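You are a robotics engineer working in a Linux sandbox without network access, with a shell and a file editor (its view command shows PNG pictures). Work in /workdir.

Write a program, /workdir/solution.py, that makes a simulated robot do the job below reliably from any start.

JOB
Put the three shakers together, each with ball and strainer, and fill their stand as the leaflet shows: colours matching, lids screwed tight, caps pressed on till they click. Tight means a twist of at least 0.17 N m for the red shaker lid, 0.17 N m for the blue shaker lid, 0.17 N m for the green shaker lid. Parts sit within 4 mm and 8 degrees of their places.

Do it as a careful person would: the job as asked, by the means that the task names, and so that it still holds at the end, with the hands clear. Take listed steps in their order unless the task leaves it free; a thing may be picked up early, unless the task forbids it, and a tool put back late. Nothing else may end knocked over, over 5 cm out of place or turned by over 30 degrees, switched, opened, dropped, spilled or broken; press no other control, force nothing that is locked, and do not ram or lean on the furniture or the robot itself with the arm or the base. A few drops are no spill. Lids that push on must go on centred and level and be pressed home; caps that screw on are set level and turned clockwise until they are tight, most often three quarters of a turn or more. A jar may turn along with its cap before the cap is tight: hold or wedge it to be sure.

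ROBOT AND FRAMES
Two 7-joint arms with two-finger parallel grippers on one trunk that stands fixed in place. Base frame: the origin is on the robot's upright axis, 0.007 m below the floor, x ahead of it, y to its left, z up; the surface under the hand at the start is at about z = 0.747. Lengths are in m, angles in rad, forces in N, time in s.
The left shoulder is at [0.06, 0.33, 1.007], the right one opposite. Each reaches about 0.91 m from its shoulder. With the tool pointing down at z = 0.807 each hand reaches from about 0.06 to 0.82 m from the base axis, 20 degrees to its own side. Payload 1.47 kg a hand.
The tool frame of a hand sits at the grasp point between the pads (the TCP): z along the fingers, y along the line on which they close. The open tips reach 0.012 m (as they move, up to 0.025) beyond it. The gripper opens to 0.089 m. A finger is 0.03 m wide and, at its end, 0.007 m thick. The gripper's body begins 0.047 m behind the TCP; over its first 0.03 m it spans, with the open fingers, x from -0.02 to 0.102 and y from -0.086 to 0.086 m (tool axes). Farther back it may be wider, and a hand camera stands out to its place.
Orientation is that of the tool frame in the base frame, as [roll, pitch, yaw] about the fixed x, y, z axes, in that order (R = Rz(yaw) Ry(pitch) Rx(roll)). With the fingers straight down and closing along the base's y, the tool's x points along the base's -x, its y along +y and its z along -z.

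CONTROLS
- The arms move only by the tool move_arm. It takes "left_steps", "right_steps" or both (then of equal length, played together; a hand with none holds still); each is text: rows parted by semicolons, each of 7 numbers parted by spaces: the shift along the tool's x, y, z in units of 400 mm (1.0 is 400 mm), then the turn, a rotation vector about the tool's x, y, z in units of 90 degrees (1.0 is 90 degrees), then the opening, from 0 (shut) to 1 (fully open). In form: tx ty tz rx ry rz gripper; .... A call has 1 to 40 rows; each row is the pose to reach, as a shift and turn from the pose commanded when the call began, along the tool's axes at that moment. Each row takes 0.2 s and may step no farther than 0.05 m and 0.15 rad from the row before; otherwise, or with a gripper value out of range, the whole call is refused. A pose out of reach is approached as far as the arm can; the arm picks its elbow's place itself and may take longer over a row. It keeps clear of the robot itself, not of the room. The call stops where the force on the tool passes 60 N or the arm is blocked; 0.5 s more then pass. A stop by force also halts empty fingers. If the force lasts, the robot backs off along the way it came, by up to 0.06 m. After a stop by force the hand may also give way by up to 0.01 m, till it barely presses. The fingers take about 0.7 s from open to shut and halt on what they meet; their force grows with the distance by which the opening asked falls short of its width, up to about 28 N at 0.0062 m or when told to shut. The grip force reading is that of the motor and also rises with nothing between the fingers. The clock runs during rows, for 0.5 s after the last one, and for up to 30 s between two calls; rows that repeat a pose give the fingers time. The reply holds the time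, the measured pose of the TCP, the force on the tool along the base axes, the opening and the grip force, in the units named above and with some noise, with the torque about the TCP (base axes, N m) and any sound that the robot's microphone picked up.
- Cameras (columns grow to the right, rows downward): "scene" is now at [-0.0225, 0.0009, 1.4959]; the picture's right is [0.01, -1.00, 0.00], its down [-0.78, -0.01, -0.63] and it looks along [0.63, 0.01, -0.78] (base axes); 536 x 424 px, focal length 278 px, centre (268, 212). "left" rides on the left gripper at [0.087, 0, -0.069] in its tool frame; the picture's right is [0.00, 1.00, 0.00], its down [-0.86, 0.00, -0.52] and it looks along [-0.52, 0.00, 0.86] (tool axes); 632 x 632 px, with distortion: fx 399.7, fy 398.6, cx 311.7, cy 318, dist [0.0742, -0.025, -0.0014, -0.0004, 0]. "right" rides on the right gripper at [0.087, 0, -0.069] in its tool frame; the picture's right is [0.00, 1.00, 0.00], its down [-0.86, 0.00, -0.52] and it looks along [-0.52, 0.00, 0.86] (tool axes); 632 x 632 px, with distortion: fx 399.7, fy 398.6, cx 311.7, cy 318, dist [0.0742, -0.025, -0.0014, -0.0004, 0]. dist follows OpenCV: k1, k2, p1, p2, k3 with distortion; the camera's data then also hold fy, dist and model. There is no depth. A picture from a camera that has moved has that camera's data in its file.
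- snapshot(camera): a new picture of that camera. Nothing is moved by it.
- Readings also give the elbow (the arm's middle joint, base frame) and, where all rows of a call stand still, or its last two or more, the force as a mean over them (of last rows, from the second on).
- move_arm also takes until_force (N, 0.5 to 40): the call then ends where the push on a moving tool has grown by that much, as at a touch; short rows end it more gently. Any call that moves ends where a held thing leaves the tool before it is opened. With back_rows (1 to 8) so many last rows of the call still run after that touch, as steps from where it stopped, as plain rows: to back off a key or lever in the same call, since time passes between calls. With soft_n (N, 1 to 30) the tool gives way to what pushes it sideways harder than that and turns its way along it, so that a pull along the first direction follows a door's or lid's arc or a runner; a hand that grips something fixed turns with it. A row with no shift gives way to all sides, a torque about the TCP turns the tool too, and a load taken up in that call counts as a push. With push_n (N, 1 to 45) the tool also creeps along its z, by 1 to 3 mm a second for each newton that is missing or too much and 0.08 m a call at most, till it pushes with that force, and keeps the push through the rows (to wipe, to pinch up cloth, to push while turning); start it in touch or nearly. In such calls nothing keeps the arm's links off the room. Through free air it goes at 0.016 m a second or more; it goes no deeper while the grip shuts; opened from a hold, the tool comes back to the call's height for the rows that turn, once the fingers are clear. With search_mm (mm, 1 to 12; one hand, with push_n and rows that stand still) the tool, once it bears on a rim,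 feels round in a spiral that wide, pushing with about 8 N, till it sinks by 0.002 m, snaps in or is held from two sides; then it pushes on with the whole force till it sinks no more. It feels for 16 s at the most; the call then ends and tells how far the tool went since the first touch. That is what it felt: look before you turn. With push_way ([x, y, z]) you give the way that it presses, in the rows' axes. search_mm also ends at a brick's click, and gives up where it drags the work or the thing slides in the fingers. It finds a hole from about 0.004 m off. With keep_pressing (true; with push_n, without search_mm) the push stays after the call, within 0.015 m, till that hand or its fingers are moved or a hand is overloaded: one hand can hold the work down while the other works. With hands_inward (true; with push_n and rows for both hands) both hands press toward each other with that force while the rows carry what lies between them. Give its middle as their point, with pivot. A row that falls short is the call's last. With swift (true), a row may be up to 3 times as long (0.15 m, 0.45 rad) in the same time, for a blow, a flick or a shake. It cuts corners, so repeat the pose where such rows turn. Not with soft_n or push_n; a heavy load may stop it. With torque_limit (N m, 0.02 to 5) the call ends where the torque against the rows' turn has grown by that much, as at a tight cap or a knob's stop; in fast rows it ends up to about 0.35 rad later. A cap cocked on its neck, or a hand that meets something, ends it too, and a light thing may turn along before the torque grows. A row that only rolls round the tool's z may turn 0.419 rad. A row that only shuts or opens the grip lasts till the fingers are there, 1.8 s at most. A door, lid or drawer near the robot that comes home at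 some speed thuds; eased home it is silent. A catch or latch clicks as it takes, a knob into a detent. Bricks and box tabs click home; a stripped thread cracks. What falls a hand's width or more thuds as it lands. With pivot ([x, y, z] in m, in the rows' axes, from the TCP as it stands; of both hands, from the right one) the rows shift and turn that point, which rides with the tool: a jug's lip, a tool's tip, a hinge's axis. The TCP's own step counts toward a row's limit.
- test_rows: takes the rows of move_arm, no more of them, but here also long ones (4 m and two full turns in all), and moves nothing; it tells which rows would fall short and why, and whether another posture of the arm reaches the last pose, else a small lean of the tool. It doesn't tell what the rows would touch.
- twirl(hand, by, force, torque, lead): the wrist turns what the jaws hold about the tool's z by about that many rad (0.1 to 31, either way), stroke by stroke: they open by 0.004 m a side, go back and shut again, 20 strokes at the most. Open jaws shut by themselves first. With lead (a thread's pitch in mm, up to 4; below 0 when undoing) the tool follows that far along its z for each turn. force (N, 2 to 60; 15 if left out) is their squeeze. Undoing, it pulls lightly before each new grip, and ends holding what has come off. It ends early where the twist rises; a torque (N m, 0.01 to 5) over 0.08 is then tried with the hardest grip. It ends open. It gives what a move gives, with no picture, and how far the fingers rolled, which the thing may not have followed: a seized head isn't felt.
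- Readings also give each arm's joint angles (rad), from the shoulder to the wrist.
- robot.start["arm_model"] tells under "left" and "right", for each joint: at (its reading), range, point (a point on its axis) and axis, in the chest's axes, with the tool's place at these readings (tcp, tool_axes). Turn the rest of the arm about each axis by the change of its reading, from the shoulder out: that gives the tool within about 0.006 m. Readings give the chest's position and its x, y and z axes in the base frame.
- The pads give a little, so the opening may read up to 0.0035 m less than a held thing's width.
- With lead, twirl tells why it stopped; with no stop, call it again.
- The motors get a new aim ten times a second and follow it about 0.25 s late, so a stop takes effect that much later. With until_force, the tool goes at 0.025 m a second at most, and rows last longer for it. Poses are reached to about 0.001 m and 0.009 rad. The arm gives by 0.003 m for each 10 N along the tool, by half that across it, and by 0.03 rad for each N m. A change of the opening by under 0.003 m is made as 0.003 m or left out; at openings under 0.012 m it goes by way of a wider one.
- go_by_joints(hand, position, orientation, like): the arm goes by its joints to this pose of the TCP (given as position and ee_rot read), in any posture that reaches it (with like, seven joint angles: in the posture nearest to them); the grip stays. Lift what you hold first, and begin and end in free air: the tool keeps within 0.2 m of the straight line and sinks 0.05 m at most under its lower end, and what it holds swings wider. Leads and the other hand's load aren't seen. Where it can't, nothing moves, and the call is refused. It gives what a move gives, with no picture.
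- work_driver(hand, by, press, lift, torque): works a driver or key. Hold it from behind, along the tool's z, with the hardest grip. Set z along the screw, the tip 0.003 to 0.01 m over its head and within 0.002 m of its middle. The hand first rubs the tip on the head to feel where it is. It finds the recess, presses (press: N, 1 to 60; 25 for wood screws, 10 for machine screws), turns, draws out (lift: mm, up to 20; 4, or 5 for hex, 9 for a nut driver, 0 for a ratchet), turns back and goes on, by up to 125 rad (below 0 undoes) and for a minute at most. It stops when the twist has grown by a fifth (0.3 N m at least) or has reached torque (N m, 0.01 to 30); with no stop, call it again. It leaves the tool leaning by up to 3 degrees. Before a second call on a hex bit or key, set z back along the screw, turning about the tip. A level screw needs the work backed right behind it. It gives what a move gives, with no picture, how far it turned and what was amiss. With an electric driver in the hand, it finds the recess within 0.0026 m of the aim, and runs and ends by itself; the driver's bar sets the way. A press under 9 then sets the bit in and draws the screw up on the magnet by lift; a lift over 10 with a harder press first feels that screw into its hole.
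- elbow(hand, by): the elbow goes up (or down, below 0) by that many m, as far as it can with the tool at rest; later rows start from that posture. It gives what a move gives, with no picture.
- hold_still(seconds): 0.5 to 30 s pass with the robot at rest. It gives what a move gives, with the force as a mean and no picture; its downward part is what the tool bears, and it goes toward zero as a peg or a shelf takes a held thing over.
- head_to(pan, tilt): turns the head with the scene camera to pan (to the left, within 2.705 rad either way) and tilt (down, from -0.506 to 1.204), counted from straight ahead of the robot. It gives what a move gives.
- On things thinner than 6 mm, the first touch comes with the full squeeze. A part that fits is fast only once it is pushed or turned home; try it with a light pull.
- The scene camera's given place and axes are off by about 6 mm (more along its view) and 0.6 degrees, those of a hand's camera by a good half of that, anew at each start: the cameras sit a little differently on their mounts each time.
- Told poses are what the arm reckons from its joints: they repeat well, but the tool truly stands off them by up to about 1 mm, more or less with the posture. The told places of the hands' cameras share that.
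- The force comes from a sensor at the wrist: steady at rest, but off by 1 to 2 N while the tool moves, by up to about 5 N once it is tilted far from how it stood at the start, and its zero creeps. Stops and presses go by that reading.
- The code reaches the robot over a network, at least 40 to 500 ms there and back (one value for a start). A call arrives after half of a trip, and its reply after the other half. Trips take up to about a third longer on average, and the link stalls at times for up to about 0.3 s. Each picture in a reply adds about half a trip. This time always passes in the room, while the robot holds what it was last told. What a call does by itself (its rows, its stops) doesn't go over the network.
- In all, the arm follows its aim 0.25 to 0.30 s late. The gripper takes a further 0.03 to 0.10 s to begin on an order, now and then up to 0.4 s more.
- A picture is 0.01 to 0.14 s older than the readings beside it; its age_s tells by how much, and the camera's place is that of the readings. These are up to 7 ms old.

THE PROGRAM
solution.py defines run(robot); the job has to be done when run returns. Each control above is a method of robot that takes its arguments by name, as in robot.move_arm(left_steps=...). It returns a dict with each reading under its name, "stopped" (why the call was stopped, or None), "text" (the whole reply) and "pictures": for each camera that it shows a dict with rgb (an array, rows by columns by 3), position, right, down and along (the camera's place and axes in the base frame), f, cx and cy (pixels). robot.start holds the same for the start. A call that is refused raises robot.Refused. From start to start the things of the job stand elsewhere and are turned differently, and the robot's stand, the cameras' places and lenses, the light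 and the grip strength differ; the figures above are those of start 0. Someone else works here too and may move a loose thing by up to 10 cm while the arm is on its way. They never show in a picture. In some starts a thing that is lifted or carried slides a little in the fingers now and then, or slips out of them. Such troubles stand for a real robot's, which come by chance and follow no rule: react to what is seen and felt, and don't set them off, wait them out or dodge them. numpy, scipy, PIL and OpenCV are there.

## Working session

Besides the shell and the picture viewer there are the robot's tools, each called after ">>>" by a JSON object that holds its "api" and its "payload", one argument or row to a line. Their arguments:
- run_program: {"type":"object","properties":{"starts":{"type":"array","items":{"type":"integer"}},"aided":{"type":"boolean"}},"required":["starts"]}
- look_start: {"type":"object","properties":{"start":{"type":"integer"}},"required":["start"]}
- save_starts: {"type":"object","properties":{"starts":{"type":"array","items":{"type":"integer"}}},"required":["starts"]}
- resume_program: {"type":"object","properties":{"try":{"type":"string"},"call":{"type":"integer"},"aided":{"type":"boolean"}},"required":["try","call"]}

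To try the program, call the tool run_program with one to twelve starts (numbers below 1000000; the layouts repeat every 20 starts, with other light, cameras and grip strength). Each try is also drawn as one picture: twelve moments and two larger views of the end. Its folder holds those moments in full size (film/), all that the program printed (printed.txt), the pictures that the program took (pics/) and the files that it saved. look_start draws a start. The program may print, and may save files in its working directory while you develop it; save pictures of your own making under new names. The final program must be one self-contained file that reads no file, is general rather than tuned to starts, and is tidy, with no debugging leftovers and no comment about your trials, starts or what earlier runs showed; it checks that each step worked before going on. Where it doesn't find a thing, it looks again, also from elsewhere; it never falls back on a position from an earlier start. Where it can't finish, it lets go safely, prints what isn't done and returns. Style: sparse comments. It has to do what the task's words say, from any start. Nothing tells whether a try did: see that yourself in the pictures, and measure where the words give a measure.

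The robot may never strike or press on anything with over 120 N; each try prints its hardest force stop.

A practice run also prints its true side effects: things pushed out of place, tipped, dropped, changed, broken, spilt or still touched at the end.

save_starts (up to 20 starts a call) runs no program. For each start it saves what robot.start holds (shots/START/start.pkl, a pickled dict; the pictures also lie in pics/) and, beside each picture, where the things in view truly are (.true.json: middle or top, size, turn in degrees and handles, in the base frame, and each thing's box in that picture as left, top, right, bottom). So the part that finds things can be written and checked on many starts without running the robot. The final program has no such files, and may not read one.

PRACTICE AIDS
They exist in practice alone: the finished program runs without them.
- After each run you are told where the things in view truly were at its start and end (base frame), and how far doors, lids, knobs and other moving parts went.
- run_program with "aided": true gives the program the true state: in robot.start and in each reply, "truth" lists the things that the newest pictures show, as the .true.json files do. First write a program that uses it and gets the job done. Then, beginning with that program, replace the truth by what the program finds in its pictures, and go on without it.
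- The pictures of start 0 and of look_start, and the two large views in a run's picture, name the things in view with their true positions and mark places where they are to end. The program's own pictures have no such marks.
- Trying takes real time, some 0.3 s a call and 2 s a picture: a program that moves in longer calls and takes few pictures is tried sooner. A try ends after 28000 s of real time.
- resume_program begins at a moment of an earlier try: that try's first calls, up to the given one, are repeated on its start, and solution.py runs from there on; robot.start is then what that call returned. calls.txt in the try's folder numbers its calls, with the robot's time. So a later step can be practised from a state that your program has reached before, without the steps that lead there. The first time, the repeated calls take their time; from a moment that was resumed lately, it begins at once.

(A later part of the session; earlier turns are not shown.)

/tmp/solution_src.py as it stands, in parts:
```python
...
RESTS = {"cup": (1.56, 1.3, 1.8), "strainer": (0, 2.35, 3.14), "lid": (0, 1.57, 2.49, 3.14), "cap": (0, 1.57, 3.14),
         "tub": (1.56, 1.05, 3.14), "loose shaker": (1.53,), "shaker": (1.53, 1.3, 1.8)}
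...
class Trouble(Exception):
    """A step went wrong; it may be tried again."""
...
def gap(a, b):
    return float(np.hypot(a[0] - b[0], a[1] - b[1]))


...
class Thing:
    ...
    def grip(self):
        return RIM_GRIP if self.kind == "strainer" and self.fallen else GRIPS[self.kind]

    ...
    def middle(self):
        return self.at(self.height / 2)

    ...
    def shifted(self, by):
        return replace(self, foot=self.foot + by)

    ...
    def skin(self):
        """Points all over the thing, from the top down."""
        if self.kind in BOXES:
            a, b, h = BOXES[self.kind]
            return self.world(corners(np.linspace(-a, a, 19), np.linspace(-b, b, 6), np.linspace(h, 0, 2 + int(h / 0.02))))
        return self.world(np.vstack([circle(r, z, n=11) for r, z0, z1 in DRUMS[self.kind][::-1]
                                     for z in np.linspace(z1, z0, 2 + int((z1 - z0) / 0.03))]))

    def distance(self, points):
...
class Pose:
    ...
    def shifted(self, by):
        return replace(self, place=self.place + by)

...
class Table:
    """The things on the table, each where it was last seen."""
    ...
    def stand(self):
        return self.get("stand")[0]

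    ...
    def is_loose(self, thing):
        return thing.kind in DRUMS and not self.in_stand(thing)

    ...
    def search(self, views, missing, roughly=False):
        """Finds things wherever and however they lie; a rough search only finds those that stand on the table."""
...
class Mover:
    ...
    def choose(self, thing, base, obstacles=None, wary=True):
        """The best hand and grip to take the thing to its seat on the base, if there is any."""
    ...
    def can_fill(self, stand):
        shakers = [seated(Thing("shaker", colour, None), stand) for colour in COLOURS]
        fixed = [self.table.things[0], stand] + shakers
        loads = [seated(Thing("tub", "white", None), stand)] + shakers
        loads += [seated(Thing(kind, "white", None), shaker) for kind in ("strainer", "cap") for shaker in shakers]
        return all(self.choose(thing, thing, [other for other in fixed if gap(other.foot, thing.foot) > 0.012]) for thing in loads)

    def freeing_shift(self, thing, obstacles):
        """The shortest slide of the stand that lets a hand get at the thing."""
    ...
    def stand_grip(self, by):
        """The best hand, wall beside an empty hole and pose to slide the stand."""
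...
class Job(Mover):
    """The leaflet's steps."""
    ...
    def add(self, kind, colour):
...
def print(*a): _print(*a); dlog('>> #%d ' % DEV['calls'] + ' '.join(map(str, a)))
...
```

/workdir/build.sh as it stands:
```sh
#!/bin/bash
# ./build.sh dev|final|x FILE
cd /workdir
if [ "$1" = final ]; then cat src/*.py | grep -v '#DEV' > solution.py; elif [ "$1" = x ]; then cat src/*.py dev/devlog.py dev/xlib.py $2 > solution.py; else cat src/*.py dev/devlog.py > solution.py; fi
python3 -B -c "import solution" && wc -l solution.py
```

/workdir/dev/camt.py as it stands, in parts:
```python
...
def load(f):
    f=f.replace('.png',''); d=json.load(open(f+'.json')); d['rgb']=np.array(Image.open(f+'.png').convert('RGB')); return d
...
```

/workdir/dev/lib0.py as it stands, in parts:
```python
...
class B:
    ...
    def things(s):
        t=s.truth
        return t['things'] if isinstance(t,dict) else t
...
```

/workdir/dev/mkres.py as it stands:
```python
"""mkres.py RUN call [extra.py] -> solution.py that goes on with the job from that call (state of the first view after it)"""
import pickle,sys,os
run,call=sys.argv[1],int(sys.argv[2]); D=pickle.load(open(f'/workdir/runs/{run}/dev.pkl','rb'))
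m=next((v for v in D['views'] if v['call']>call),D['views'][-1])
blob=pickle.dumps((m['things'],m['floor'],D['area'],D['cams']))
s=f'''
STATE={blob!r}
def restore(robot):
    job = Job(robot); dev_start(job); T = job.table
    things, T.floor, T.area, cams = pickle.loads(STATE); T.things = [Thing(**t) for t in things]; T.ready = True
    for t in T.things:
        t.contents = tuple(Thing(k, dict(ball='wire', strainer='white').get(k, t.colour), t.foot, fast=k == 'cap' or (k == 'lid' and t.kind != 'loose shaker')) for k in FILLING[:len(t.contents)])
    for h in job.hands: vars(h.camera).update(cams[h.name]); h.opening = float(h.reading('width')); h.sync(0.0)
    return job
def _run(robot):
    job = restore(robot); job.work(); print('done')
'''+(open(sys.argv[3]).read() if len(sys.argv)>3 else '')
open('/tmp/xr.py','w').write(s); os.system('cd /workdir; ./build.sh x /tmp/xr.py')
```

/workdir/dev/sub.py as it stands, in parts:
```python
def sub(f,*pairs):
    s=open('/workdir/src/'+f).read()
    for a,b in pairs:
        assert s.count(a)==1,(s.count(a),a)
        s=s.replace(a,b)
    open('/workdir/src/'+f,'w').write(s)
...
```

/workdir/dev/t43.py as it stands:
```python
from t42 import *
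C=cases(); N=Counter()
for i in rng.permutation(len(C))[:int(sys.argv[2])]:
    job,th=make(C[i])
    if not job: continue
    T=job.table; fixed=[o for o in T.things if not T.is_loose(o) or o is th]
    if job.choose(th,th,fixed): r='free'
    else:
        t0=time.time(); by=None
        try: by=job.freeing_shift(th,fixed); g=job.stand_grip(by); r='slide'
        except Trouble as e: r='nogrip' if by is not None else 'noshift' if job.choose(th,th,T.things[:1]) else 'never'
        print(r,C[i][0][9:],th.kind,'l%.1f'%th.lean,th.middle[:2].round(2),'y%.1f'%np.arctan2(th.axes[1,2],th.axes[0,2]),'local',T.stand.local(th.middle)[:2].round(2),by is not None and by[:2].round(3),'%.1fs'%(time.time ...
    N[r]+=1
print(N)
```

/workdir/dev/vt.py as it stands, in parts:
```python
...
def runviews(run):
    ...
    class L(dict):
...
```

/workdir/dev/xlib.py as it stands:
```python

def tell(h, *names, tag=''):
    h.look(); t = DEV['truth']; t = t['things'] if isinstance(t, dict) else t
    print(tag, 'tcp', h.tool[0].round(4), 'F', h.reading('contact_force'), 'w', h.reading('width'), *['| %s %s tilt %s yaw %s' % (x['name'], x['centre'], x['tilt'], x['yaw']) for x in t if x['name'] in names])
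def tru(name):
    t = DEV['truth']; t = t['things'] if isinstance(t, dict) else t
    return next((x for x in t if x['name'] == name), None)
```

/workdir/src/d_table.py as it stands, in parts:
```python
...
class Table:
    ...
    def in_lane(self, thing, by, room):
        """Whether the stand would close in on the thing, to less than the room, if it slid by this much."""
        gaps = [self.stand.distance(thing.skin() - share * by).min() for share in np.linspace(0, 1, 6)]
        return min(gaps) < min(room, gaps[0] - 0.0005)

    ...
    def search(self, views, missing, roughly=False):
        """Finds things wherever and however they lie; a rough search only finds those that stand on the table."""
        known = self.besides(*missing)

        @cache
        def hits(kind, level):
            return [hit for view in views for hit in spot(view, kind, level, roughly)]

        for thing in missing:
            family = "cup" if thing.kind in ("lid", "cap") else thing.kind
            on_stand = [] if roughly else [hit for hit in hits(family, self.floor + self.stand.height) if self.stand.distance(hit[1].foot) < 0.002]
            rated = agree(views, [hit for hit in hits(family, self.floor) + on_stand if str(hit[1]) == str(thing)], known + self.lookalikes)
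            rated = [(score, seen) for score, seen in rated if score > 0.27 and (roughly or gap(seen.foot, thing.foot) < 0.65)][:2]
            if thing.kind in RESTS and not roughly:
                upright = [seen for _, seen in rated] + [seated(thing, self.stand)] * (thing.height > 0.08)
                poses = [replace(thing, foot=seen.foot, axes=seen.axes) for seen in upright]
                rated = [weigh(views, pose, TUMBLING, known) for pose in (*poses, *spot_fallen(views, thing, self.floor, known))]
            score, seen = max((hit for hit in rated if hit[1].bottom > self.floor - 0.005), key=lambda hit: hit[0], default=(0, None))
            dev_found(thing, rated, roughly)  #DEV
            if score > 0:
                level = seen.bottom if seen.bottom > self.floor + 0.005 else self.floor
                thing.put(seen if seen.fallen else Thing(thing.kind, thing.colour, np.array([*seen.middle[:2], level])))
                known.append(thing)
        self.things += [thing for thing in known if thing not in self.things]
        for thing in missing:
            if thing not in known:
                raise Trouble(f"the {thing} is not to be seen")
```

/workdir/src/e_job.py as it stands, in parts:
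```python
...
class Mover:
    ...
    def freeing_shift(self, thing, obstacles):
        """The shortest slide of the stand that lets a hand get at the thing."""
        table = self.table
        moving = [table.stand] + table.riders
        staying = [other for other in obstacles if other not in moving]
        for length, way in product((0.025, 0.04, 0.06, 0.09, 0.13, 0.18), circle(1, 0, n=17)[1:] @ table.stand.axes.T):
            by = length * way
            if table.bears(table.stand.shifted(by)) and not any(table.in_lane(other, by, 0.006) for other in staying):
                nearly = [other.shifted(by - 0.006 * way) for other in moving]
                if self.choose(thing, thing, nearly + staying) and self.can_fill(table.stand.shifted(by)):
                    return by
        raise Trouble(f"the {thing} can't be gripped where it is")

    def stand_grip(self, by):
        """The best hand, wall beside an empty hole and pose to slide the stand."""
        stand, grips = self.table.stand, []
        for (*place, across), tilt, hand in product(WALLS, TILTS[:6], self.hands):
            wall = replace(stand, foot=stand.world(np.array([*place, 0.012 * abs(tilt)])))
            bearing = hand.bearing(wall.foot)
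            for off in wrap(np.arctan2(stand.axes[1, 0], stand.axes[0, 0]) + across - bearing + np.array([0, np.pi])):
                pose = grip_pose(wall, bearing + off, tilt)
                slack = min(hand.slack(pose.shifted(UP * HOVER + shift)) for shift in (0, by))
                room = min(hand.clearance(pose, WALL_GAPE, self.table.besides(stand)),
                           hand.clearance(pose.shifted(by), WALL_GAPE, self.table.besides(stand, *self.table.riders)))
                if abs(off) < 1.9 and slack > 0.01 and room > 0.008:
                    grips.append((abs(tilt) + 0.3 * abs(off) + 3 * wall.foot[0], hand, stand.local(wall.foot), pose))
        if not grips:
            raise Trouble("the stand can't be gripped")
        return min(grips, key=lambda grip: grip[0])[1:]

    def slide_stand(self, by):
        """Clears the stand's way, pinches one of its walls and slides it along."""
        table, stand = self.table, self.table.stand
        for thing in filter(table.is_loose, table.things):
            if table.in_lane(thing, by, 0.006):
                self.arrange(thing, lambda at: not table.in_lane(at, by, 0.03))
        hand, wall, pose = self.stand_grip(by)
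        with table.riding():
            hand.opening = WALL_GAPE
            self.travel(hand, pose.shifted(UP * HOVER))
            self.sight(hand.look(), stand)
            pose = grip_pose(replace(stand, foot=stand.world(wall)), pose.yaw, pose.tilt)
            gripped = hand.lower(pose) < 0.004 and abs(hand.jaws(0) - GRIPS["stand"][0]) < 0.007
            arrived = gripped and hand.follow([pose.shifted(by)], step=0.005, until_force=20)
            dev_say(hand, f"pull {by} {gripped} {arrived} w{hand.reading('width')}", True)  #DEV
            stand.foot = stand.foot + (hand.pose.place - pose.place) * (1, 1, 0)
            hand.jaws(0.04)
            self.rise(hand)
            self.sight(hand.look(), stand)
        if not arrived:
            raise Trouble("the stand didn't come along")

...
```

View /workdir/dev/m.png

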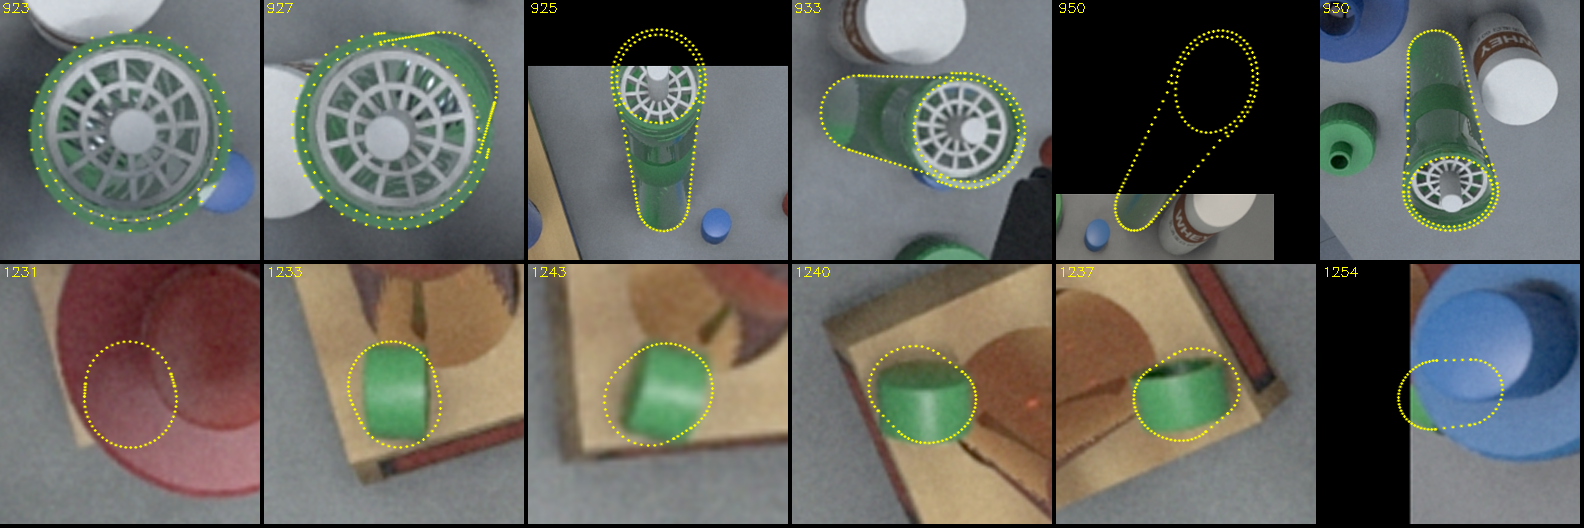

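```bash
cd /workdir/dev; cat t42.py; cat sub.py; grep -n "grip_pose(" ../src/*.py | cut -c1-170
```

```text
"""how many dropped parts can be gripped"""
from vt import *
import pickle,random
rng=np.random.default_rng(int(sys.argv[1]))
class Rb: start=pickle.load(open(sorted(glob.glob('/workdir/shots/*/start.pkl'))[0],'rb'))
def cases():
    out=[]
    for f in sorted(glob.glob('/workdir/runs/04[235]_*/dev.pkl')):
        D=pickle.load(open(f,'rb')); V=D['views']
        for a,b in zip(V,V[1:]):
            if a['fits'] and b['fits']:
                t=a['fits'][0][1]
                if t['kind'] in GRIPS and t['kind']!='stand' and abs(b['width']-GRIPS[t['kind']][0])<.004 and gap(a['tool'][0],b['tool'][0])>.05:
                    out.append((f.split('/')[-2],a,t,b['tool'][0],D['area']))
    return out
def make(c):
    name,a,t,to,area=c
    job=Job(Rb); T=job.table; T.things=[Thing(**x) for x in a['things']]; T.floor=a['floor']; T.area=area
    th=min((x for x in T.things if x.kind==t['kind']),key=lambda x:gap(x.foot,t['foot'])); p0=th.foot.copy()
    for _ in range(50):
        p=p0+(to-p0)*rng.uniform(-.3,.9).__max__(0) if False else p0+(to-p0)*max(0,rng.uniform(-.3,.9))
        p[2]=T.floor
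        if T.stand.distance(p+UP*.01)<.02: continue
        lean=rng.choice((0,)+RESTS.get(th.kind,())+((1.56,) if th.height>.08 else ()))
        th.axes=turn(UP*rng.uniform(0,6.28))@turn((0,lean,0)) if lean else np.eye(3)
        q=p+np.r_[rng.normal(0,.1 if th.kind=='ball' else .06,2),0]; ok=None
        for s in np.linspace(0,1,60):
            th.foot=th.foot+(p+(q-p)*s-th.middle); th.foot[2]+=T.floor-th.bottom
            if min(o.distance(th.skin()).min() for o in T.besides(th))<.002: break
            ok=th.foot.copy()
        if ok is None: continue
        th.foot=ok-unit(q-p)*(rng.uniform(0,.015) if s<1 else 0)
        if cv2.pointPolygonTest(area,tuple(th.middle[:2]),True)>-.06 and min(o.distance(th.skin()).min() for o in T.besides(th))>0: return job,th
    return None,None
if __name__=='__main__':
  C=cases(); N=Counter()
  for i in rng.permutation(len(C))[:int(sys.argv[2])]:
    job,th=make(C[i])
    if not job: continue
    T=job.table; fixed=[o for o in T.things if not T.is_loose(o)]
    if job.choose(th,th): r='free'
    elif job.choose(th,th,fixed): r='neighbours'
    else:
        old=dict(MOST_TILT); MOST_TILT.update({k:max(1.,v) for k,v in old.items()})
        r='tilt' if job.choose(th,th,fixed) else 'vessels' if job.choose(th,th,T.things[:2]) else 'stand' if job.choose(th,th,T.things[:1]) else 'never'
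        MOST_TILT.update(old)
        print(r,th.kind,'l%.1f'%th.lean,th.middle[:2].round(2),'y%.1f'%np.arctan2(th.axes[1,2],th.axes[0,2]),'gap %.0f'%(1000*T.stand.distance(th.skin()).min()))
    N[r]+=1
  print(len(C),N)
def sub(f,*pairs):
    s=open('/workdir/src/'+f).read()
    for a,b in pairs:
        assert s.count(a)==1,(s.count(a),a)
        s=s.replace(a,b)
    open('/workdir/src/'+f,'w').write(s)
def between(f,a,b,new):
    s=open('/workdir/src/'+f).read(); i=s.index(a); j=s.index(b,i) if b else len(s)
    open('/workdir/src/'+f,'w').write(s[:i]+new+s[j:])
A,B,C,D,E=[f+'.py' for f in ('a_model','b_vision','c_motion','d_table','e_job')]
../src/c_motion.py:28:def grip_pose(thing, yaw, tilt, grip=None):
../src/c_motion.py:281:            pose = grip_pose(thing, bearing + off, tilt)
../src/e_job.py:118:        self.travel(hand, grip_pose(thing, yaw, tilt, grip).shifted(UP * hover))
../src/e_job.py:125:            if hand.lower(grip_pose(thing, yaw, tilt, grip).shifted(UP * (drop - HOVER))) > 0.004:
../src/e_job.py:129:            hand.go(grip_pose(thing, yaw, tilt, grip))
../src/e_job.py:245:        room = partial(choice.hand.clearance, grip_pose(thing, choice.yaw_from, choice.tilt), thing.grip[0] + GAPE)
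../src/e_job.py:278:                pose = grip_pose(wall, bearing + off, tilt)
../src/e_job.py:299:            pose = grip_pose(replace(stand, foot=stand.world(wall)), pose.yaw, pose.tilt)
../src/e_job.py:389:        holds, top = [], grip_pose(replace(place, kind="shaker"), 0, 0).shifted(UP * HOVER)
../src/e_job.py:392:            pose = grip_pose(place, -hand.side * yaw, np.pi / 2, SIDE_GRIP)
../src/e_job.py:443:        over = grip_pose(shaker, hand.bearing(shaker.foot), 0, SCREW_GRIP).shifted(UP * 0.04)
../src/e_job.py:448:        grip = grip_pose(replace(shaker, foot=np.array([*lid.foot[:2], self.table.floor])), over.yaw + 1.0, 0, SCREW_GRIP)
```

```bash
cd /workdir/dev; cat > e60.py <<'E'
from sub import *
sub(D,("""        gaps = [self.stand.distance(thing.skin() - share * by).min() for share in np.linspace(0, 1, 6)]
""","""        stands = [self.stand.shifted(share * by) for share in np.linspace(0, 1, 6)]
        gaps = [min(stand.distance(thing.skin()).min(), thing.distance(stand.skin()).min()) for stand in stands]
"""),
("""            rated = [(score, seen) for score, seen in rated if score > 0.27 and (roughly or gap(seen.foot, thing.foot) < 0.65)][:2]
            if thing.kind in RESTS and not roughly:
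""","""            by_outline = thing.kind in RESTS and not roughly
            rated = [hit for hit in rated if (by_outline or hit[0] > 0.27) and (roughly or gap(hit[1].foot, thing.foot) < 0.65)][:3]
            if by_outline:
"""))
E
python3 e60.py; (OMP_NUM_THREADS=1 timeout 550 python3 t43.py 1 200 > /tmp/mc1.txt &  OMP_NUM_THREADS=1 timeout 550 python3 t43.py 2 200 > /tmp/mc2.txt; wait); grep -hv ^slide /tmp/mc1.txt /tmp/mc2.txt
```

```text
nogrip 100 cup l1.8 [0.61 0.05] y-1.5 local [ 0.01 -0.08] [-0.01  0.13] 1.3s
never 102 cup l1.3 [0.84 0.14] y0.2 local [-0.05  0.13] False 0.8s
noshift 100 shaker l1.6 [0.58 0.05] y-1.1 local [ 0.02 -0.11] False 0.8s
never 125 cup l1.6 [0.83 0.04] y-0.1 local [-0.1   0.14] False 0.9s
noshift 100 cap l1.6 [0.63 0.04] y1.5 local [ 0.02 -0.06] False 0.8s
Counter({'free': 182, 'slide': 13, 'never': 2, 'noshift': 2, 'nogrip': 1})
nogrip 112 cup l1.8 [0.7  0.03] y1.5 local [ 0.03 -0.08] [-0.021 -0.179] 1.6s
never 117 cup l1.6 [0.91 0.2 ] y0.8 local [-0.12  0.19] False 0.9s
never 112 cup l1.8 [0.94 0.26] y1.9 local [-0.23  0.13] False 0.8s
Counter({'free': 183, 'slide': 14, 'never': 2, 'nogrip': 1})
```

```bash
cd /workdir/dev; cat > e61.py <<'E'
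from sub import *
sub(E,("""                if self.choose(thing, thing, nearly + staying) and self.can_fill(table.stand.shifted(by)):
""","""                if self.choose(thing, thing, nearly + staying) and self.can_fill(table.stand.shifted(by)) and self.stand_grips(by):
"""),
("""    def stand_grip(self, by):
        \"\"\"The best hand, wall beside an empty hole and pose to slide the stand.\"\"\"
""","""    def stand_grips(self, by):
        \"\"\"The ways to slide the stand, best first: a hand, a wall beside an empty hole and a pose.\"\"\"
"""),
("""        if not grips:
            raise Trouble("the stand can't be gripped")
        return min(grips, key=lambda grip: grip[0])[1:]
""","""        return [grip[1:] for grip in sorted(grips, key=lambda grip: grip[0])]
"""),
("""        hand, wall, pose = self.stand_grip(by)
""","""        grips = self.stand_grips(by)
        if not grips:
            raise Trouble("the stand can't be gripped")
        hand, wall, pose = grips[0]
"""))
E
python3 e61.py; sed -i 's/job.stand_grip(by)/job.stand_grips(by)/' t43.py; cat > t52.py <<'E'
from t42 import *
D=pickle.load(open('/workdir/runs/048_start6/dev.pkl','rb'))
for call,kind in ((300,'ball'),(985,'cap')):
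    a=[v for v in D['views'] if v['call']>call and v['fits'] and v['fits'][0][1]['kind']=='stand'][0]
    job=Job(Rb); T=job.table; T.things=[Thing(**x) for x in a['things']]; T.floor=a['floor']; T.area=D['area']
    th=min((x for x in T.things if x.kind==kind),key=lambda x:T.stand.distance(x.middle))
    print(th, T.stand.distance(th.middle)-th.radius, T.things[0].distance(T.stand.skin()).min())
    fixed=[o for o in T.things if not T.is_loose(o) or o is th]
    try: print(job.freeing_shift(th,fixed))
    except Trouble as e: print(e)
E
python3 t52.py 1
```

```text
ball 0.0008109372458233385 -0.0010233309865111395
[ 3.29402963e-03 -8.99396985e-02  1.33087284e-12]
red cap 0.0005294296428851528 -0.004883369342328164
[ 5.30445476e-03 -1.29891735e-01 -1.24604592e-12]
```

```bash
cd /workdir/dev; python3 mkres.py 048_start6 984
```

```text
1831 solution.py
```

>>> {"api": "resume_program", "payload": {
  "try": "048_start6",
  "call": 984,
  "aided": true
}}

```text
start 6: the program ran to its end; ended at 2725 s after 223 calls; force stops 0; side effects: none; picture: runs/049_start6/film.png
truly, at the start (base frame, m): shaker stand middle [0.708, 0.04, 0.747], turned -88.0 degrees; red shaker cup middle [0.554, 0.255, 0.808], turned 16.0 degrees; whisk ball middle [0.618, 0.437, 0.748], turned -3.0 degrees; strainer middle [0.39, 0.286, 0.741], turned 55.0 degrees; blue shaker cup middle [0.55, 0.176, 0.808], turned -86.0 degrees; whisk ball middle [0.517, 0.371, 0.748], turned -106.0 degrees; strainer middle [0.777, 0.266, 0.741], turned 91.0 degrees; green shaker cup middle [0.646, 0.345, 0.808], turned 78.0 degrees; whisk ball middle [0.856, 0.204, 0.748], turned -70.0 degrees; strainer middle [0.527, 0.062, 0.741], turned -13.0 degrees; whey tub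 middle [0.562, -0.141, 0.773], turned 90.0 degrees; red shaker lid middle [0.684, -0.372, 0.752], turned -174.0 degrees; red spout cap middle [0.598, 0.041, 0.74], turned 71.0 degrees; blue shaker lid middle [0.479, -0.104, 0.752], turned -178.0 degrees; blue spout cap middle [0.593, -0.318, 0.74], turned -33.0 degrees; green shaker lid middle [0.505, -0.318, 0.752], turned 59.0 degrees
truly, at the end (base frame, m): shaker stand middle [0.723, -0.111, 0.747], turned -88.0 degrees; red shaker cup middle [0.718, 0.024, 0.816], turned 21.0 degrees; blue shaker cup middle [0.722, -0.066, 0.816], turned -137.0 degrees; green shaker cup middle [0.726, -0.156, 0.816], turned 41.0 degrees; whey tub middle [0.729, -0.246, 0.781], turned 88.0 degrees; red shaker lid middle [0.718, 0.024, 0.902], turned -9.0 degrees; red spout cap middle [0.718, 0.024, 0.918], turned 145.0 degrees; blue shaker lid middle [0.722, -0.066, 0.902], turned 29.0 degrees; blue spout cap middle [0.722, -0.066, 0.918], turned -12.0 degrees; green shaker lid middle [0.726, -0.156, 0.902], turned -67.0 degrees; green spout cap middle [0.726, -0.156, 0.918], turned -93.0 degrees; address label middle [0.514, 0.639, 0.806], turned -87.0 degrees; label feeder middle [0.54, 0.64, 0.768], turned -87.0 degrees
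red shaker's cap: the red cap was too close to the stand
done
```

```bash
cd /workdir/dev; cat > t53.py <<'E'
"""re-run every logged search offline and compare with the logged result"""
from vt import *
import re
for d in sorted(glob.glob('/workdir/runs/'+sys.argv[1])):
    run=d.split('/')[-1]
    try: L=runviews(run)
    except Exception: continue
    seen=set()
    for line in open(d+'/log.txt'):
        m=re.match(r'   #(\d+) found ((?:red |blue |green )?[a-z ]+?) ?(-?\d.*)?$',line.rstrip())
        if not m or m[2] in('ball','strainer') or (m[2],(m[3] or '')[6:18]) in seen: continue
        seen.add((m[2],(m[3] or '')[6:18]))
        ks=[k for k in L.meta if k<=int(m[1])][-18:]; V=[L[k] for k in ks]
        T=Table(); T.floor=L.meta[ks[0]]['floor']; T.area=L.area; T.things=[Thing(**t) for t in L.meta[ks[-1]]['things']]
        th=[t for t in T.things if str(t)==m[2]]
        if not th: continue
        th=th[0]
        try: T.search(V,[th]); r='%s l%.2f'%(th.middle.round(3),th.lean)
        except Trouble: r='none'
        print(run,m[1],m[2],r,'| was',(m[3] or '').split('|')[0],flush=True)
        for k in ks: del L[k]
E
(OMP_NUM_THREADS=1 timeout 560 python3 t53.py '04[2358]_*' > /tmp/s1.txt 2>&1 & OMP_NUM_THREADS=1 timeout 560 python3 t53.py '0[34][47]_*' > /tmp/s2.txt 2>&1; wait); cat /tmp/s1.txt /tmp/s2.txt
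```

```text
042_start111 547 red cap [0.581 0.247 0.742] l0.00 | was 179.00 [0.581 0.247 0.742] l0.02 y0.9 
042_start118 299 red lid [ 0.624 -0.438  0.76 ] l0.00 | was 229.25 [ 0.624 -0.438  0.76 ] l0.01 y2.2 
043_start101 259 tub [0.439 0.377 0.789] l0.00 | was 225.40 [0.439 0.377 0.789] l0.00 y-2.2 
043_start103 488 red cap [0.374 0.7   0.748] l1.54 | was 0.40 [0.374 0.7   0.748] l1.54 y0.0 
043_start103 588 red cap none | was -7.45 [0.374 0.701 0.748] l1.56 y0.1 
043_start103 634 red cap none | was -4.40 [0.41  0.753 0.747] l1.57 y0.5 
045_start122 125 green cup [0.545 0.385 0.772] l1.57 | was 85.65 [0.545 0.385 0.772] l1.57 y2.1 
045_start125 364 blue lid [ 0.477 -0.344  0.766] l0.00 | was 205.00 [ 0.477 -0.344  0.765] l0.00 y-1.8 
045_start126 589 green cap [0.567 0.076 0.742] l3.08 | was 270.00 [0.567 0.076 0.742] l3.08 y0.5 
045_start126 652 green cap [ 0.506 -0.005  0.746] l1.60 | was 79.40 [ 0.506 -0.005  0.746] l1.60 y-0.6 
045_start126 729 green cap [ 0.498 -0.002  0.742] l3.12 | was 173.00 [ 0.498 -0.002  0.742] l3.12 y0.3 
045_start126 792 green cap [0.508 0.    0.746] l1.56 | was 80.40 [0.508 0.    0.746] l1.56 y-0.6 
045_start126 856 green cap [ 0.502 -0.001  0.741] l0.00 | was 124.00 [ 0.502 -0.001  0.741] l0.01 y-0.6 
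045_start127 466 green lid [ 0.747 -0.215  0.764] l0.00 | was 180.85 [ 0.747 -0.215  0.764] l0.02 y0.6 
048_start10 321 blue cup [0.573 0.069 0.814] l0.00 | was 237.65 [0.573 0.069 0.813] l0.00 y-2.4 
048_start10 412 blue loose shaker [0.511 0.015 0.831] l0.00 | was 153.25 [0.511 0.015 0.831] l0.00 y-2.6 
048_start10 518 blue shaker [0.568 0.006 0.763] l1.55 | was 152.70 [0.568 0.006 0.763] l1.55 y-2.2 
048_start10 580 blue shaker [ 0.574 -0.055  0.763] l1.55 | was 106.05 [ 0.574 -0.055  0.763] l1.55 y-0.6 
048_start10 641 blue shaker [0.502 0.001 0.828] l0.00 | was 152.10 [0.502 0.001 0.827] l0.00 y3.1 
048_start10 728 blue shaker [0.609 0.06  0.828] l0.00 | was 158.30 [0.609 0.06  0.826] l0.01 y-2.3 
048_start10 909 green shaker [0.597 0.013 0.828] l0.00 | was 74.85 [0.597 0.013 0.828] l0.00 y2.5 
048_start10 1097 green cap [0.656 0.177 0.745] l0.00 | was 151.95 [0.656 0.177 0.744] l0.06 y-2.6 
048_start10 1207 green cap [0.618 0.22  0.745] l0.00 | was 164.00 [0.618 0.22  0.744] l0.01 y-1.7 
048_start10 1269 green cap none | was 
048_start11 259 red cup [0.591 0.028 0.757] l1.56 | was 60.75 [0.591 0.028 0.757] l1.56 y-1.5 
048_start11 320 red cup [ 0.479 -0.04   0.81 ] l0.00 | was 309.35 [ 0.479 -0.04   0.81 ] l0.00 y0.0 
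048_start11 418 red cup [0.563 0.098 0.81 ] l0.00 | was 235.20 [0.563 0.098 0.81 ] l0.00 y-1.6 
048_start11 560 red shaker [0.562 0.097 0.825] l0.00 | was 148.80 [0.562 0.097 0.825] l0.00 y-2.9 
048_start15 379 red cup [0.456 0.138 0.826] l0.00 | was 288.10 [0.456 0.138 0.826] l0.00 y-2.6 
048_start15 594 green cup [0.575 0.036 0.773] l1.55 | was 95.15 [0.575 0.036 0.773] l1.56 y-1.0 
048_start15 594 green cap [0.413 0.135 0.758] l0.00 | was 153.15 [0.413 0.135 0.757] l0.02 y-2.3 
048_start15 767 green cup [ 0.5   -0.122  0.826] l0.00 | was 279.95 [ 0.5   -0.122  0.826] l0.00 y-1.7 
048_start15 959 green cup [0.547 0.105 0.826] l0.00 | was -15.00 [0.631 0.246 0.834] l0.00 y0.0 
048_start15 1005 green cup [0.547 0.104 0.826] l0.00 | was -15.00 [0.629 0.25  0.834] l0.00 y2.2 
048_start6 113 green cup [0.664 0.25  0.808] l0.00 | was 302.00 [0.664 0.25  0.808] l0.00 y1.8 
048_start6 205 blue cup [0.55  0.175 0.808] l0.00 | was 416.60 [0.55  0.175 0.808] l0.00 y1.6 
048_start6 567 red shaker [0.576 0.099 0.823] l0.00 | was 173.50 [0.576 0.099 0.823] l0.00 y2.0 
048_start6 707 red shaker [0.637 0.139 0.823] l0.00 | was 187.20 [0.637 0.139 0.822] l0.00 y2.7 
048_start6 984 red cap [0.655 0.093 0.74 ] l0.00 | was 146.65 [0.655 0.093 0.739] l0.02 y1.5 
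048_start7 127 green cup [0.701 0.262 0.794] l1.67 | was 20.30 [0.701 0.262 0.794] l1.66 y-1.3 
048_start7 270 green cup [0.7   0.262 0.798] l1.53 | was 33.95 [0.699 0.262 0.798] l1.55 y-1.3 
048_start7 328 green cup [0.508 0.181 0.766] l1.54 | was 58.50 [0.508 0.181 0.766] l1.54 y-1.4 
048_start7 497 green cup [0.519 0.188 0.767] l1.53 | was 54.95 [0.519 0.188 0.767] l1.53 y-1.3 
048_start7 560 green cup [0.519 0.138 0.82 ] l0.00 | was 212.45 [0.519 0.138 0.819] l0.00 y2.5 
034_start106 509 blue shaker [0.504 0.099 0.823] l0.00 | was 152.95 [0.504 0.099 0.822] l0.00 y2.3
034_start109 351 blue lid [ 0.596 -0.389  0.766] l0.00 | was 237.00 [ 0.596 -0.389  0.766] l0.01 y-1.2 
034_start110 584 tub [ 0.538 -0.257  0.762] l1.53 | was 97.65 [ 0.538 -0.257  0.762] l1.53 y-0.1 
034_start110 647 tub [0.502 0.    0.778] l0.00 | was 257.10 [0.502 0.    0.777] l0.00 y2.8 
047_start0 128 red cup [0.551 0.21  0.825] l0.00 | was 329.00 [0.551 0.21  0.825] l0.00 y2.6 
047_start0 483 green lid [ 0.543 -0.073  0.77 ] l2.48 | was 231.95 [ 0.543 -0.073  0.77 ] l2.48 y-1.8 
047_start0 563 blue cap [ 0.416 -0.077  0.757] l3.11 | was 224.40 [ 0.416 -0.077  0.757] l3.11 y2.9 
047_start0 626 green lid [ 0.537 -0.071  0.778] l1.59 | was 184.65 [ 0.537 -0.071  0.778] l1.59 y0.5 
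047_start0 689 green lid [ 0.561 -0.061  0.769] l0.00 | was 221.00 [ 0.561 -0.061  0.768] l0.01 y-2.4 
047_start0 752 blue cap [ 0.44  -0.039  0.761] l1.61 | was 104.80 [ 0.44  -0.039  0.761] l1.61 y0.6 
047_start0 834 blue cap [0.478 0.002 0.757] l0.00 | was 185.00 [0.478 0.002 0.756] l0.01 y-2.0 
047_start0 930 green cap [0.591 0.014 0.761] l1.62 | was 126.60 [0.591 0.014 0.761] l1.62 y-2.9 
047_start0 997 green cap [ 0.462 -0.001  0.757] l3.09 | was 198.20 [ 0.462 -0.001  0.757] l3.09 y-2.9 
047_start0 1060 green cap [0.462 0.001 0.761] l1.62 | was 99.80 [0.462 0.001 0.761] l1.62 y-0.1 
047_start0 1124 green cap [ 0.459 -0.001  0.757] l0.00 | was 153.20 [ 0.459 -0.001  0.756] l0.01 y-0.2 
047_start0 1186 green cap [0.563 0.061 0.757] l3.08 | was 242.00 [0.563 0.061 0.757] l3.08 y-0.2 
047_start0 1251 green cap [ 0.463 -0.001  0.761] l1.53 | was 77.00 [ 0.463 -0.001  0.761] l1.53 y3.0 
047_start0 1315 green cap [0.459 0.    0.757] l3.10 | was 185.35 [0.459 0.    0.757] l3.10 y-3.0 
047_start0 1380 green cap [ 0.462 -0.003  0.761] l1.51 | was 96.60 [ 0.462 -0.003  0.761] l1.51 y3.1 
047_start0 1444 green cap [0.461 0.    0.757] l3.09 | was 185.30 [0.461 0.    0.757] l3.09 y3.1 
047_start0 1571 green cap [0.459 0.001 0.757] l3.10 | was 197.40 [0.459 0.001 0.757] l3.10 y-3.0 
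047_start0 1636 green cap [ 0.461 -0.003  0.761] l1.53 | was 75.00 [ 0.461 -0.003  0.761] l1.53 y3.0 
047_start0 1700 green cap [ 0.46  -0.003  0.757] l3.09 | was 190.55 [ 0.46  -0.003  0.757] l3.09 y2.8 
047_start0 1759 green cap [0.458 0.015 0.757] l3.09 | was 222.40 [0.458 0.015 0.757] l3.09 y-2.2 
047_start1 559 green cup [0.684 0.157 0.833] l0.00 | was -15.00 [ 0.641 -0.014  0.766] l1.71 y-1.7 
047_start1 605 green cup [0.684 0.157 0.833] l0.00 | was -15.00 [ 0.64  -0.018  0.766] l1.67 y-1.5 
047_start1 651 green cup [0.684 0.158 0.833] l0.00 | was -15.00 [ 0.644 -0.012  0.771] l1.65 y-1.8 
047_start2 373 red shaker [ 0.545 -0.027  0.775] l1.52 | was 108.50 [ 0.545 -0.027  0.775] l1.52 y-1.8 
047_start2 436 red shaker [ 0.496 -0.     0.84 ] l0.00 | was 139.90 [ 0.496 -0.     0.84 ] l0.00 y-2.6
047_start2 573 blue shaker [0.517 0.015 0.84 ] l0.00 | was 212.00 [0.517 0.015 0.839] l0.00 y2.9
047_start2 668 green lid none | was 
047_start4 243 red cap [0.591 0.111 0.756] l0.00 | was 179.00 [0.591 0.111 0.755] l0.02 y-2.9 
047_start4 324 red lid [ 0.627 -0.1    0.769] l2.48 | was 225.80 [ 0.627 -0.1    0.769] l2.48 y-2.5 
047_start4 324 green lid [ 0.582 -0.126  0.768] l0.00 | was 165.70 [ 0.582 -0.126  0.768] l0.01 y-2.5 
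047_start4 387 red lid [ 0.688 -0.124  0.777] l1.58 | was 155.05 [ 0.688 -0.124  0.777] l1.58 y2.0 
047_start4 459 red cup [0.514 0.029 0.824] l0.00 | was 313.30 [0.514 0.029 0.824] l0.00 y1.8 
047_start4 459 red lid [0.527 0.163 0.768] l0.00 | was 220.00 [0.527 0.163 0.767] l0.01 y-0.7 
047_start4 521 red lid [0.499 0.11  0.768] l0.00 | was 133.00 [0.499 0.11  0.768] l0.02 y0.0 
047_start4 823 blue cap [0.597 0.052 0.756] l0.00 | was 188.00 [0.597 0.052 0.756] l0.02 y3.0 
047_start4 909 green cap [0.659 0.059 0.756] l0.00 | was 160.80 [0.659 0.059 0.755] l0.03 y-2.9 
047_start5 492 green lid [ 0.559 -0.161  0.765] l0.00 | was 317.55 [ 0.559 -0.161  0.765] l0.01 y1.6 
047_start5 598 green shaker none | was 
```

```bash
cd /workdir; ./build.sh final; cat dev/lint.py; python3 dev/lint.py; awk 'length>128{print FILENAME":"FNR": "length": "$0}' src/*.py | grep -v '#DEV'
```

```text
1732 solution.py
import ast,re,collections
src=open('/workdir/solution.py').read()
t=ast.parse(src)
words=collections.Counter(re.findall(r'\w+',src))
names=set()
for n in ast.walk(t):
    if isinstance(n,(ast.FunctionDef,ast.ClassDef)): names.add(n.name)
    elif isinstance(n,ast.Name) and isinstance(n.ctx,ast.Store): names.add(n.id)
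    elif isinstance(n,ast.alias): names.add(n.asname or n.name)
    elif isinstance(n,ast.arg): names.add(n.arg)
    elif isinstance(n,ast.Attribute) and isinstance(n.ctx,ast.Store): names.add(n.attr)
print('once:',sorted(n for n in names if words[n]<2))
for f in ast.walk(t):
    if isinstance(f,ast.FunctionDef):
        st={n.id for n in ast.walk(f) if isinstance(n,ast.Name) and isinstance(n.ctx,ast.Store)}|{a.arg for a in f.args.args}
        ld={n.id for n in ast.walk(f) if isinstance(n,ast.Name) and isinstance(n.ctx,ast.Load)}
        u=st-ld-{'_','self'}
        if u: print(f.name,f.lineno,u)
L=src.split('\n')
print('max len',max(map(len,L)), sum(len(l)>130 for l in L),'over 130')
print('triple blank',[i for i in range(len(L)-3) if not(L[i] or L[i+1] or L[i+2])])
print([ (i+1,l.strip()) for i,l in enumerate(L) if '#' in l])
once: ['__str__']
hides 292 {'eye', 'margin'}
outline 295 {'eye'}
max len 147 19 over 130
triple blank [994]
[(21, '# Round parts are stacks of drums (radius, bottom, top); rings are edges (radius, height) on top,'), (22, '# with a negative radius where the material lies outside.'), (44, '# The leans at which a part comes to rest after a fall, flat or propped on the stand.'), (51, '# Where the stand can be pinched beside its holes, and how the jaws are turned there.'), (57, "# Width between the pads, height of the grip and how far the finger tips reach past the part's axis."), (75, '# The cost of a grip that can carry a fallen part but not right it.'), (83, '# Height over the rim, shift and lean of a part that dips one side past the rim, is drawn against it and levels out.'), (87, '# How far a fit may shift and turn a thing, and the share of an outline that proves it.'), (96, '# Camera places, yaws and tilts from which the left hand looks over the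 table; the right one mirrors them.'), (565, '# A load may hide nearly all of the stand, which then has the benefit of the doubt.'), (850, '# Each call lands with its own small error, so only a part of the miss belongs to the aim.'), (1510, '# From afar a lying cap looks alike at both ends.')]
src/b_vision.py:210: 132:     others = [other for other in others if other.hides(np.linspace(thing.foot, thing.at(thing.height), 5), eye, thing.radius).any()]
src/b_vision.py:252: 135:         hits = [hit for view in views if gap(view.eye, thing.foot) < 0.36 for hit in spot_balls(view, thing.foot[2], thing.foot, 0.06)]
src/b_vision.py:334: 129:         found += [(s, replace(shape, foot=shape.foot + (p - shape.middle) * (1, 1, 0))) for s, p in plan.peaks(score, 0.2, 0.06)]
src/b_vision.py:363: 138:         return sum(sample(view.ink(colour), view.project(stand.world(corners([HOLES[colour][0]], [-0.045], (0.008, 0.016, 0.024))))).sum()
src/b_vision.py:399: 131:     hits = [(score, thing) for score, thing in hits if all(other.distance(thing.middle) > thing.radius * 0.85 for other in others)]
src/c_motion.py:112: 137:         return wrist + np.array([(0, -0.025), (0, 0.055), (0.06, 0.055), (0.11, 0.03), (0.15, 0), (0.22, 0), (0.3, 0)]) @ (back, outward)
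src/c_motion.py:131: 130:         rows = np.array([(*(pose.place - place) @ axes / 0.4, *Rotation.from_matrix(axes.T @ pose.axes).as_rotvec() / (np.pi / 2))
src/d_table.py:99: 137:         kit = [(kind, colour) for kind in ("cup", "lid", "cap") for colour in COLOURS] + [("tub", "white")] + [("strainer", "white")] * 3
src/d_table.py:159: 147:             on_stand = [] if roughly else [hit for hit in hits(family, self.floor + self.stand.height) if self.stand.distance(hit[1].foot) < 0.002]
src/d_table.py:160: 140:             rated = agree(views, [hit for hit in hits(family, self.floor) + on_stand if str(hit[1]) == str(thing)], known + self.lookalikes)
src/d_table.py:162: 132:             rated = [hit for hit in rated if (by_outline or hit[0] > 0.27) and (roughly or gap(hit[1].foot, thing.foot) < 0.65)][:3]
src/d_table.py:166: 129:                 rated = [weigh(views, pose, TUMBLING, known) for pose in (*poses, *spot_fallen(views, thing, self.floor, known))]
src/d_table.py:167: 134:             score, seen = max((hit for hit in rated if hit[1].bottom > self.floor - 0.005), key=lambda hit: hit[0], default=(0, None))
src/e_job.py:172: 137:                 path = [over_seat(entry + height, ahead + pull * shift, aside, dip) for height, shift, dip in np.repeat(HOOK, 2, axis=0)]
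src/e_job.py:196: 131:             if not self.table.confirm([hand.look()], thing, FREE if thing.colour in COLOURS and thing.kind != "cap" else STANDING):
src/e_job.py:239: 131:         near = [other for other in self.table.besides(thing) if self.table.is_loose(other) and gap(other.foot, thing.middle) < 0.3]
src/e_job.py:256: 131:         return all(self.choose(thing, thing, [other for other in fixed if gap(other.foot, thing.foot) > 0.012]) for thing in loads)
src/e_job.py:267: 131:                 if self.choose(thing, thing, nearly + staying) and self.can_fill(table.stand.shifted(by)) and self.stand_grips(by):
src/e_job.py:404: 129:             self.arrange(thing, lambda at: hold.hand.clearance(hold.pose, OPEN, [at]) > 0.03 and gap(at.foot, place.foot) > 0.12)
src/e_job.py:410: 133:             nearby = [replace(place, foot=place.foot + (x, y, 0)) for x, y in ((0, 0), (0.004, 0.004), (0.004, -0.004), (-0.005, 0))]
src/e_job.py:456: 132:         home = self.table.confirm([hand.look()], lid, others=()) and lid.foot[2] - self.table.floor < DRUMS["shaker"][1][1] + 0.0035
src/e_job.py:517: 137:             return f"{vessel.colour} shaker's {kind}", len(vessel.contents) > FILLING.index(kind), partial(self.add, kind, vessel.colour)
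src/e_job.py:529: 141:             yield f"{cup.colour} cup in the stand", table.in_its_hole(cup) or len(cup.contents) > 1, partial(self.transfer, cup, table.stand)
```

```bash
cd /workdir; awk 'length>120 && length<=128{print FILENAME":"FNR": "$0}' src/*.py | grep -v '#DEV' | sed 's/src\///'
```

```text
a_model.py:77: MOST_TILT = {"cup": 1.2, "ball": 1.0, "strainer": 0.8, "lid": 0.8, "cap": 0.6, "tub": 1.0, "loose shaker": 1.0, "shaker": 1.0}
a_model.py:181:         return self.foot[2] + min(z * self.axes[2, 2] - r * np.hypot(*self.axes[2, :2]) for r, *ends in drums for z in ends)
a_model.py:207:             return self.world(corners(np.linspace(-a, a, 19), np.linspace(-b, b, 6), np.linspace(h, 0, 2 + int(h / 0.02))))
a_model.py:262:             return [(circle(self.radius * np.sqrt(1 - sine ** 2), self.radius * sine) @ frame + UP * self.radius, "wire")]
a_model.py:265:         under = [(circle(-UNDER_RINGS[self.kind], 0), "white")] if unit(eye)[2] < -0.25 and self.kind in UNDER_RINGS else []
a_model.py:278:                 top += BEVEL * (UP - outward) * np.clip(0.5 - 3 * (unit(eye - top) * (outward + UP)).sum(1), 0, 1)[:, None]
b_vision.py:53:             r, g, b = cv2.split(cv2.GaussianBlur(self.picture["rgb"].astype(np.float32), (0, 0), 0.8) * self.camera.gains)
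b_vision.py:134:     masks = [cv2.morphologyEx((share > least).astype(np.uint8), cv2.MORPH_OPEN, disc(2)) for least in (0.14, 0.24, 0.36)]
b_vision.py:150:                 thing = replace(thing, foot=thing.foot + scale * (centre - plan.point(np.argwhere(shadow).mean(0)[::-1])))
b_vision.py:154:     return [(score, thing) for score, thing in found if not any(s > score and gap(t.foot, thing.foot) < 0.03 for s, t in found)]
b_vision.py:182:         z, radii, least = (0.003, (0.0225, -0.0195, 0.0135, -0.011), 0.3) if kind == "strainer" else (0.084, (0.027,), 0.42)
b_vision.py:227:         shift = offsets[2:-2][at[1]] + 0.25 * (after[at] - before[at]) / np.maximum(2 * here[at] - before[at] - after[at], 1e-6)
b_vision.py:282:             edges = find_edges(view, thing, reach / 2) if i is None else find_edges(view, thing, reach, set(things) - {thing})
b_vision.py:350:     """Fits the thing to the nearest views. Gives how much more of its outline shows than would by chance, and the thing."""
b_vision.py:394:     return gap(view.eye, thing.foot) < 0.36 and np.all(sample(view.clear, view.project(points)) > 0.99) and not np.any(hidden)
c_motion.py:146:             self.sync(min(poses, key=lambda pose: np.linalg.norm(pose.place - place) + np.linalg.norm(pose.axes - axes)).yaw)
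c_motion.py:169:             if self.follow([pose], step=step, swing=0.07, until_force=3 + 200 * step) or before - self.pose.place[2] < 0.0015:
c_motion.py:195:                     self.link.move("go_by_joints", hand=self.name, position=place.tolist(), orientation=turned, like=list(REST))
c_motion.py:230:             inward = np.sign(gap(self.wrist(pose), self.shoulder) - 0.3) * unit((self.shoulder - pose.place) * (1, 1, 0))
d_table.py:22:         return [thing for thing in self.things if thing.kind == kind and thing.colour in (colour, "white", "wire", "wood")]
e_job.py:90:         around_thing = [other for other in obstacles + unknown if other.kind in BOXES or gap(other.foot, thing.foot) > 0.012]
e_job.py:93:         for tilt, hand in product([t for t in TILTS if t <= (1.0 if thing.fallen else MOST_TILT[thing.kind])], self.hands):
e_job.py:108:         room = min(links[:, 2].min() - self.table.floor, *(thing.distance(links).min() - margin for thing in self.table.things))
e_job.py:391:         close = [thing for thing in others if thing.distance(place.at(0.15)) < 0.085 or thing.distance(place.at(0.01)) < 0.045]
e_job.py:400:         return min(holds, key=lambda hold: len(hold.blocking) + 2 * self.tried.count((hold.hand, hold.pose.yaw)), default=None)
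e_job.py:426:         parts = sorted(self.table.get(kind, colour), key=lambda part: (gap(part.foot, vessel.foot) > 0.02, -part.foot[1]))
e_job.py:449:         grip = grip_pose(replace(shaker, foot=np.array([*lid.foot[:2], self.table.floor])), over.yaw + 1.0, 0, SCREW_GRIP)
e_job.py:535:             yield f"{shaker.colour} shaker in the stand", table.in_its_hole(shaker), partial(self.transfer, shaker, table.stand)
```

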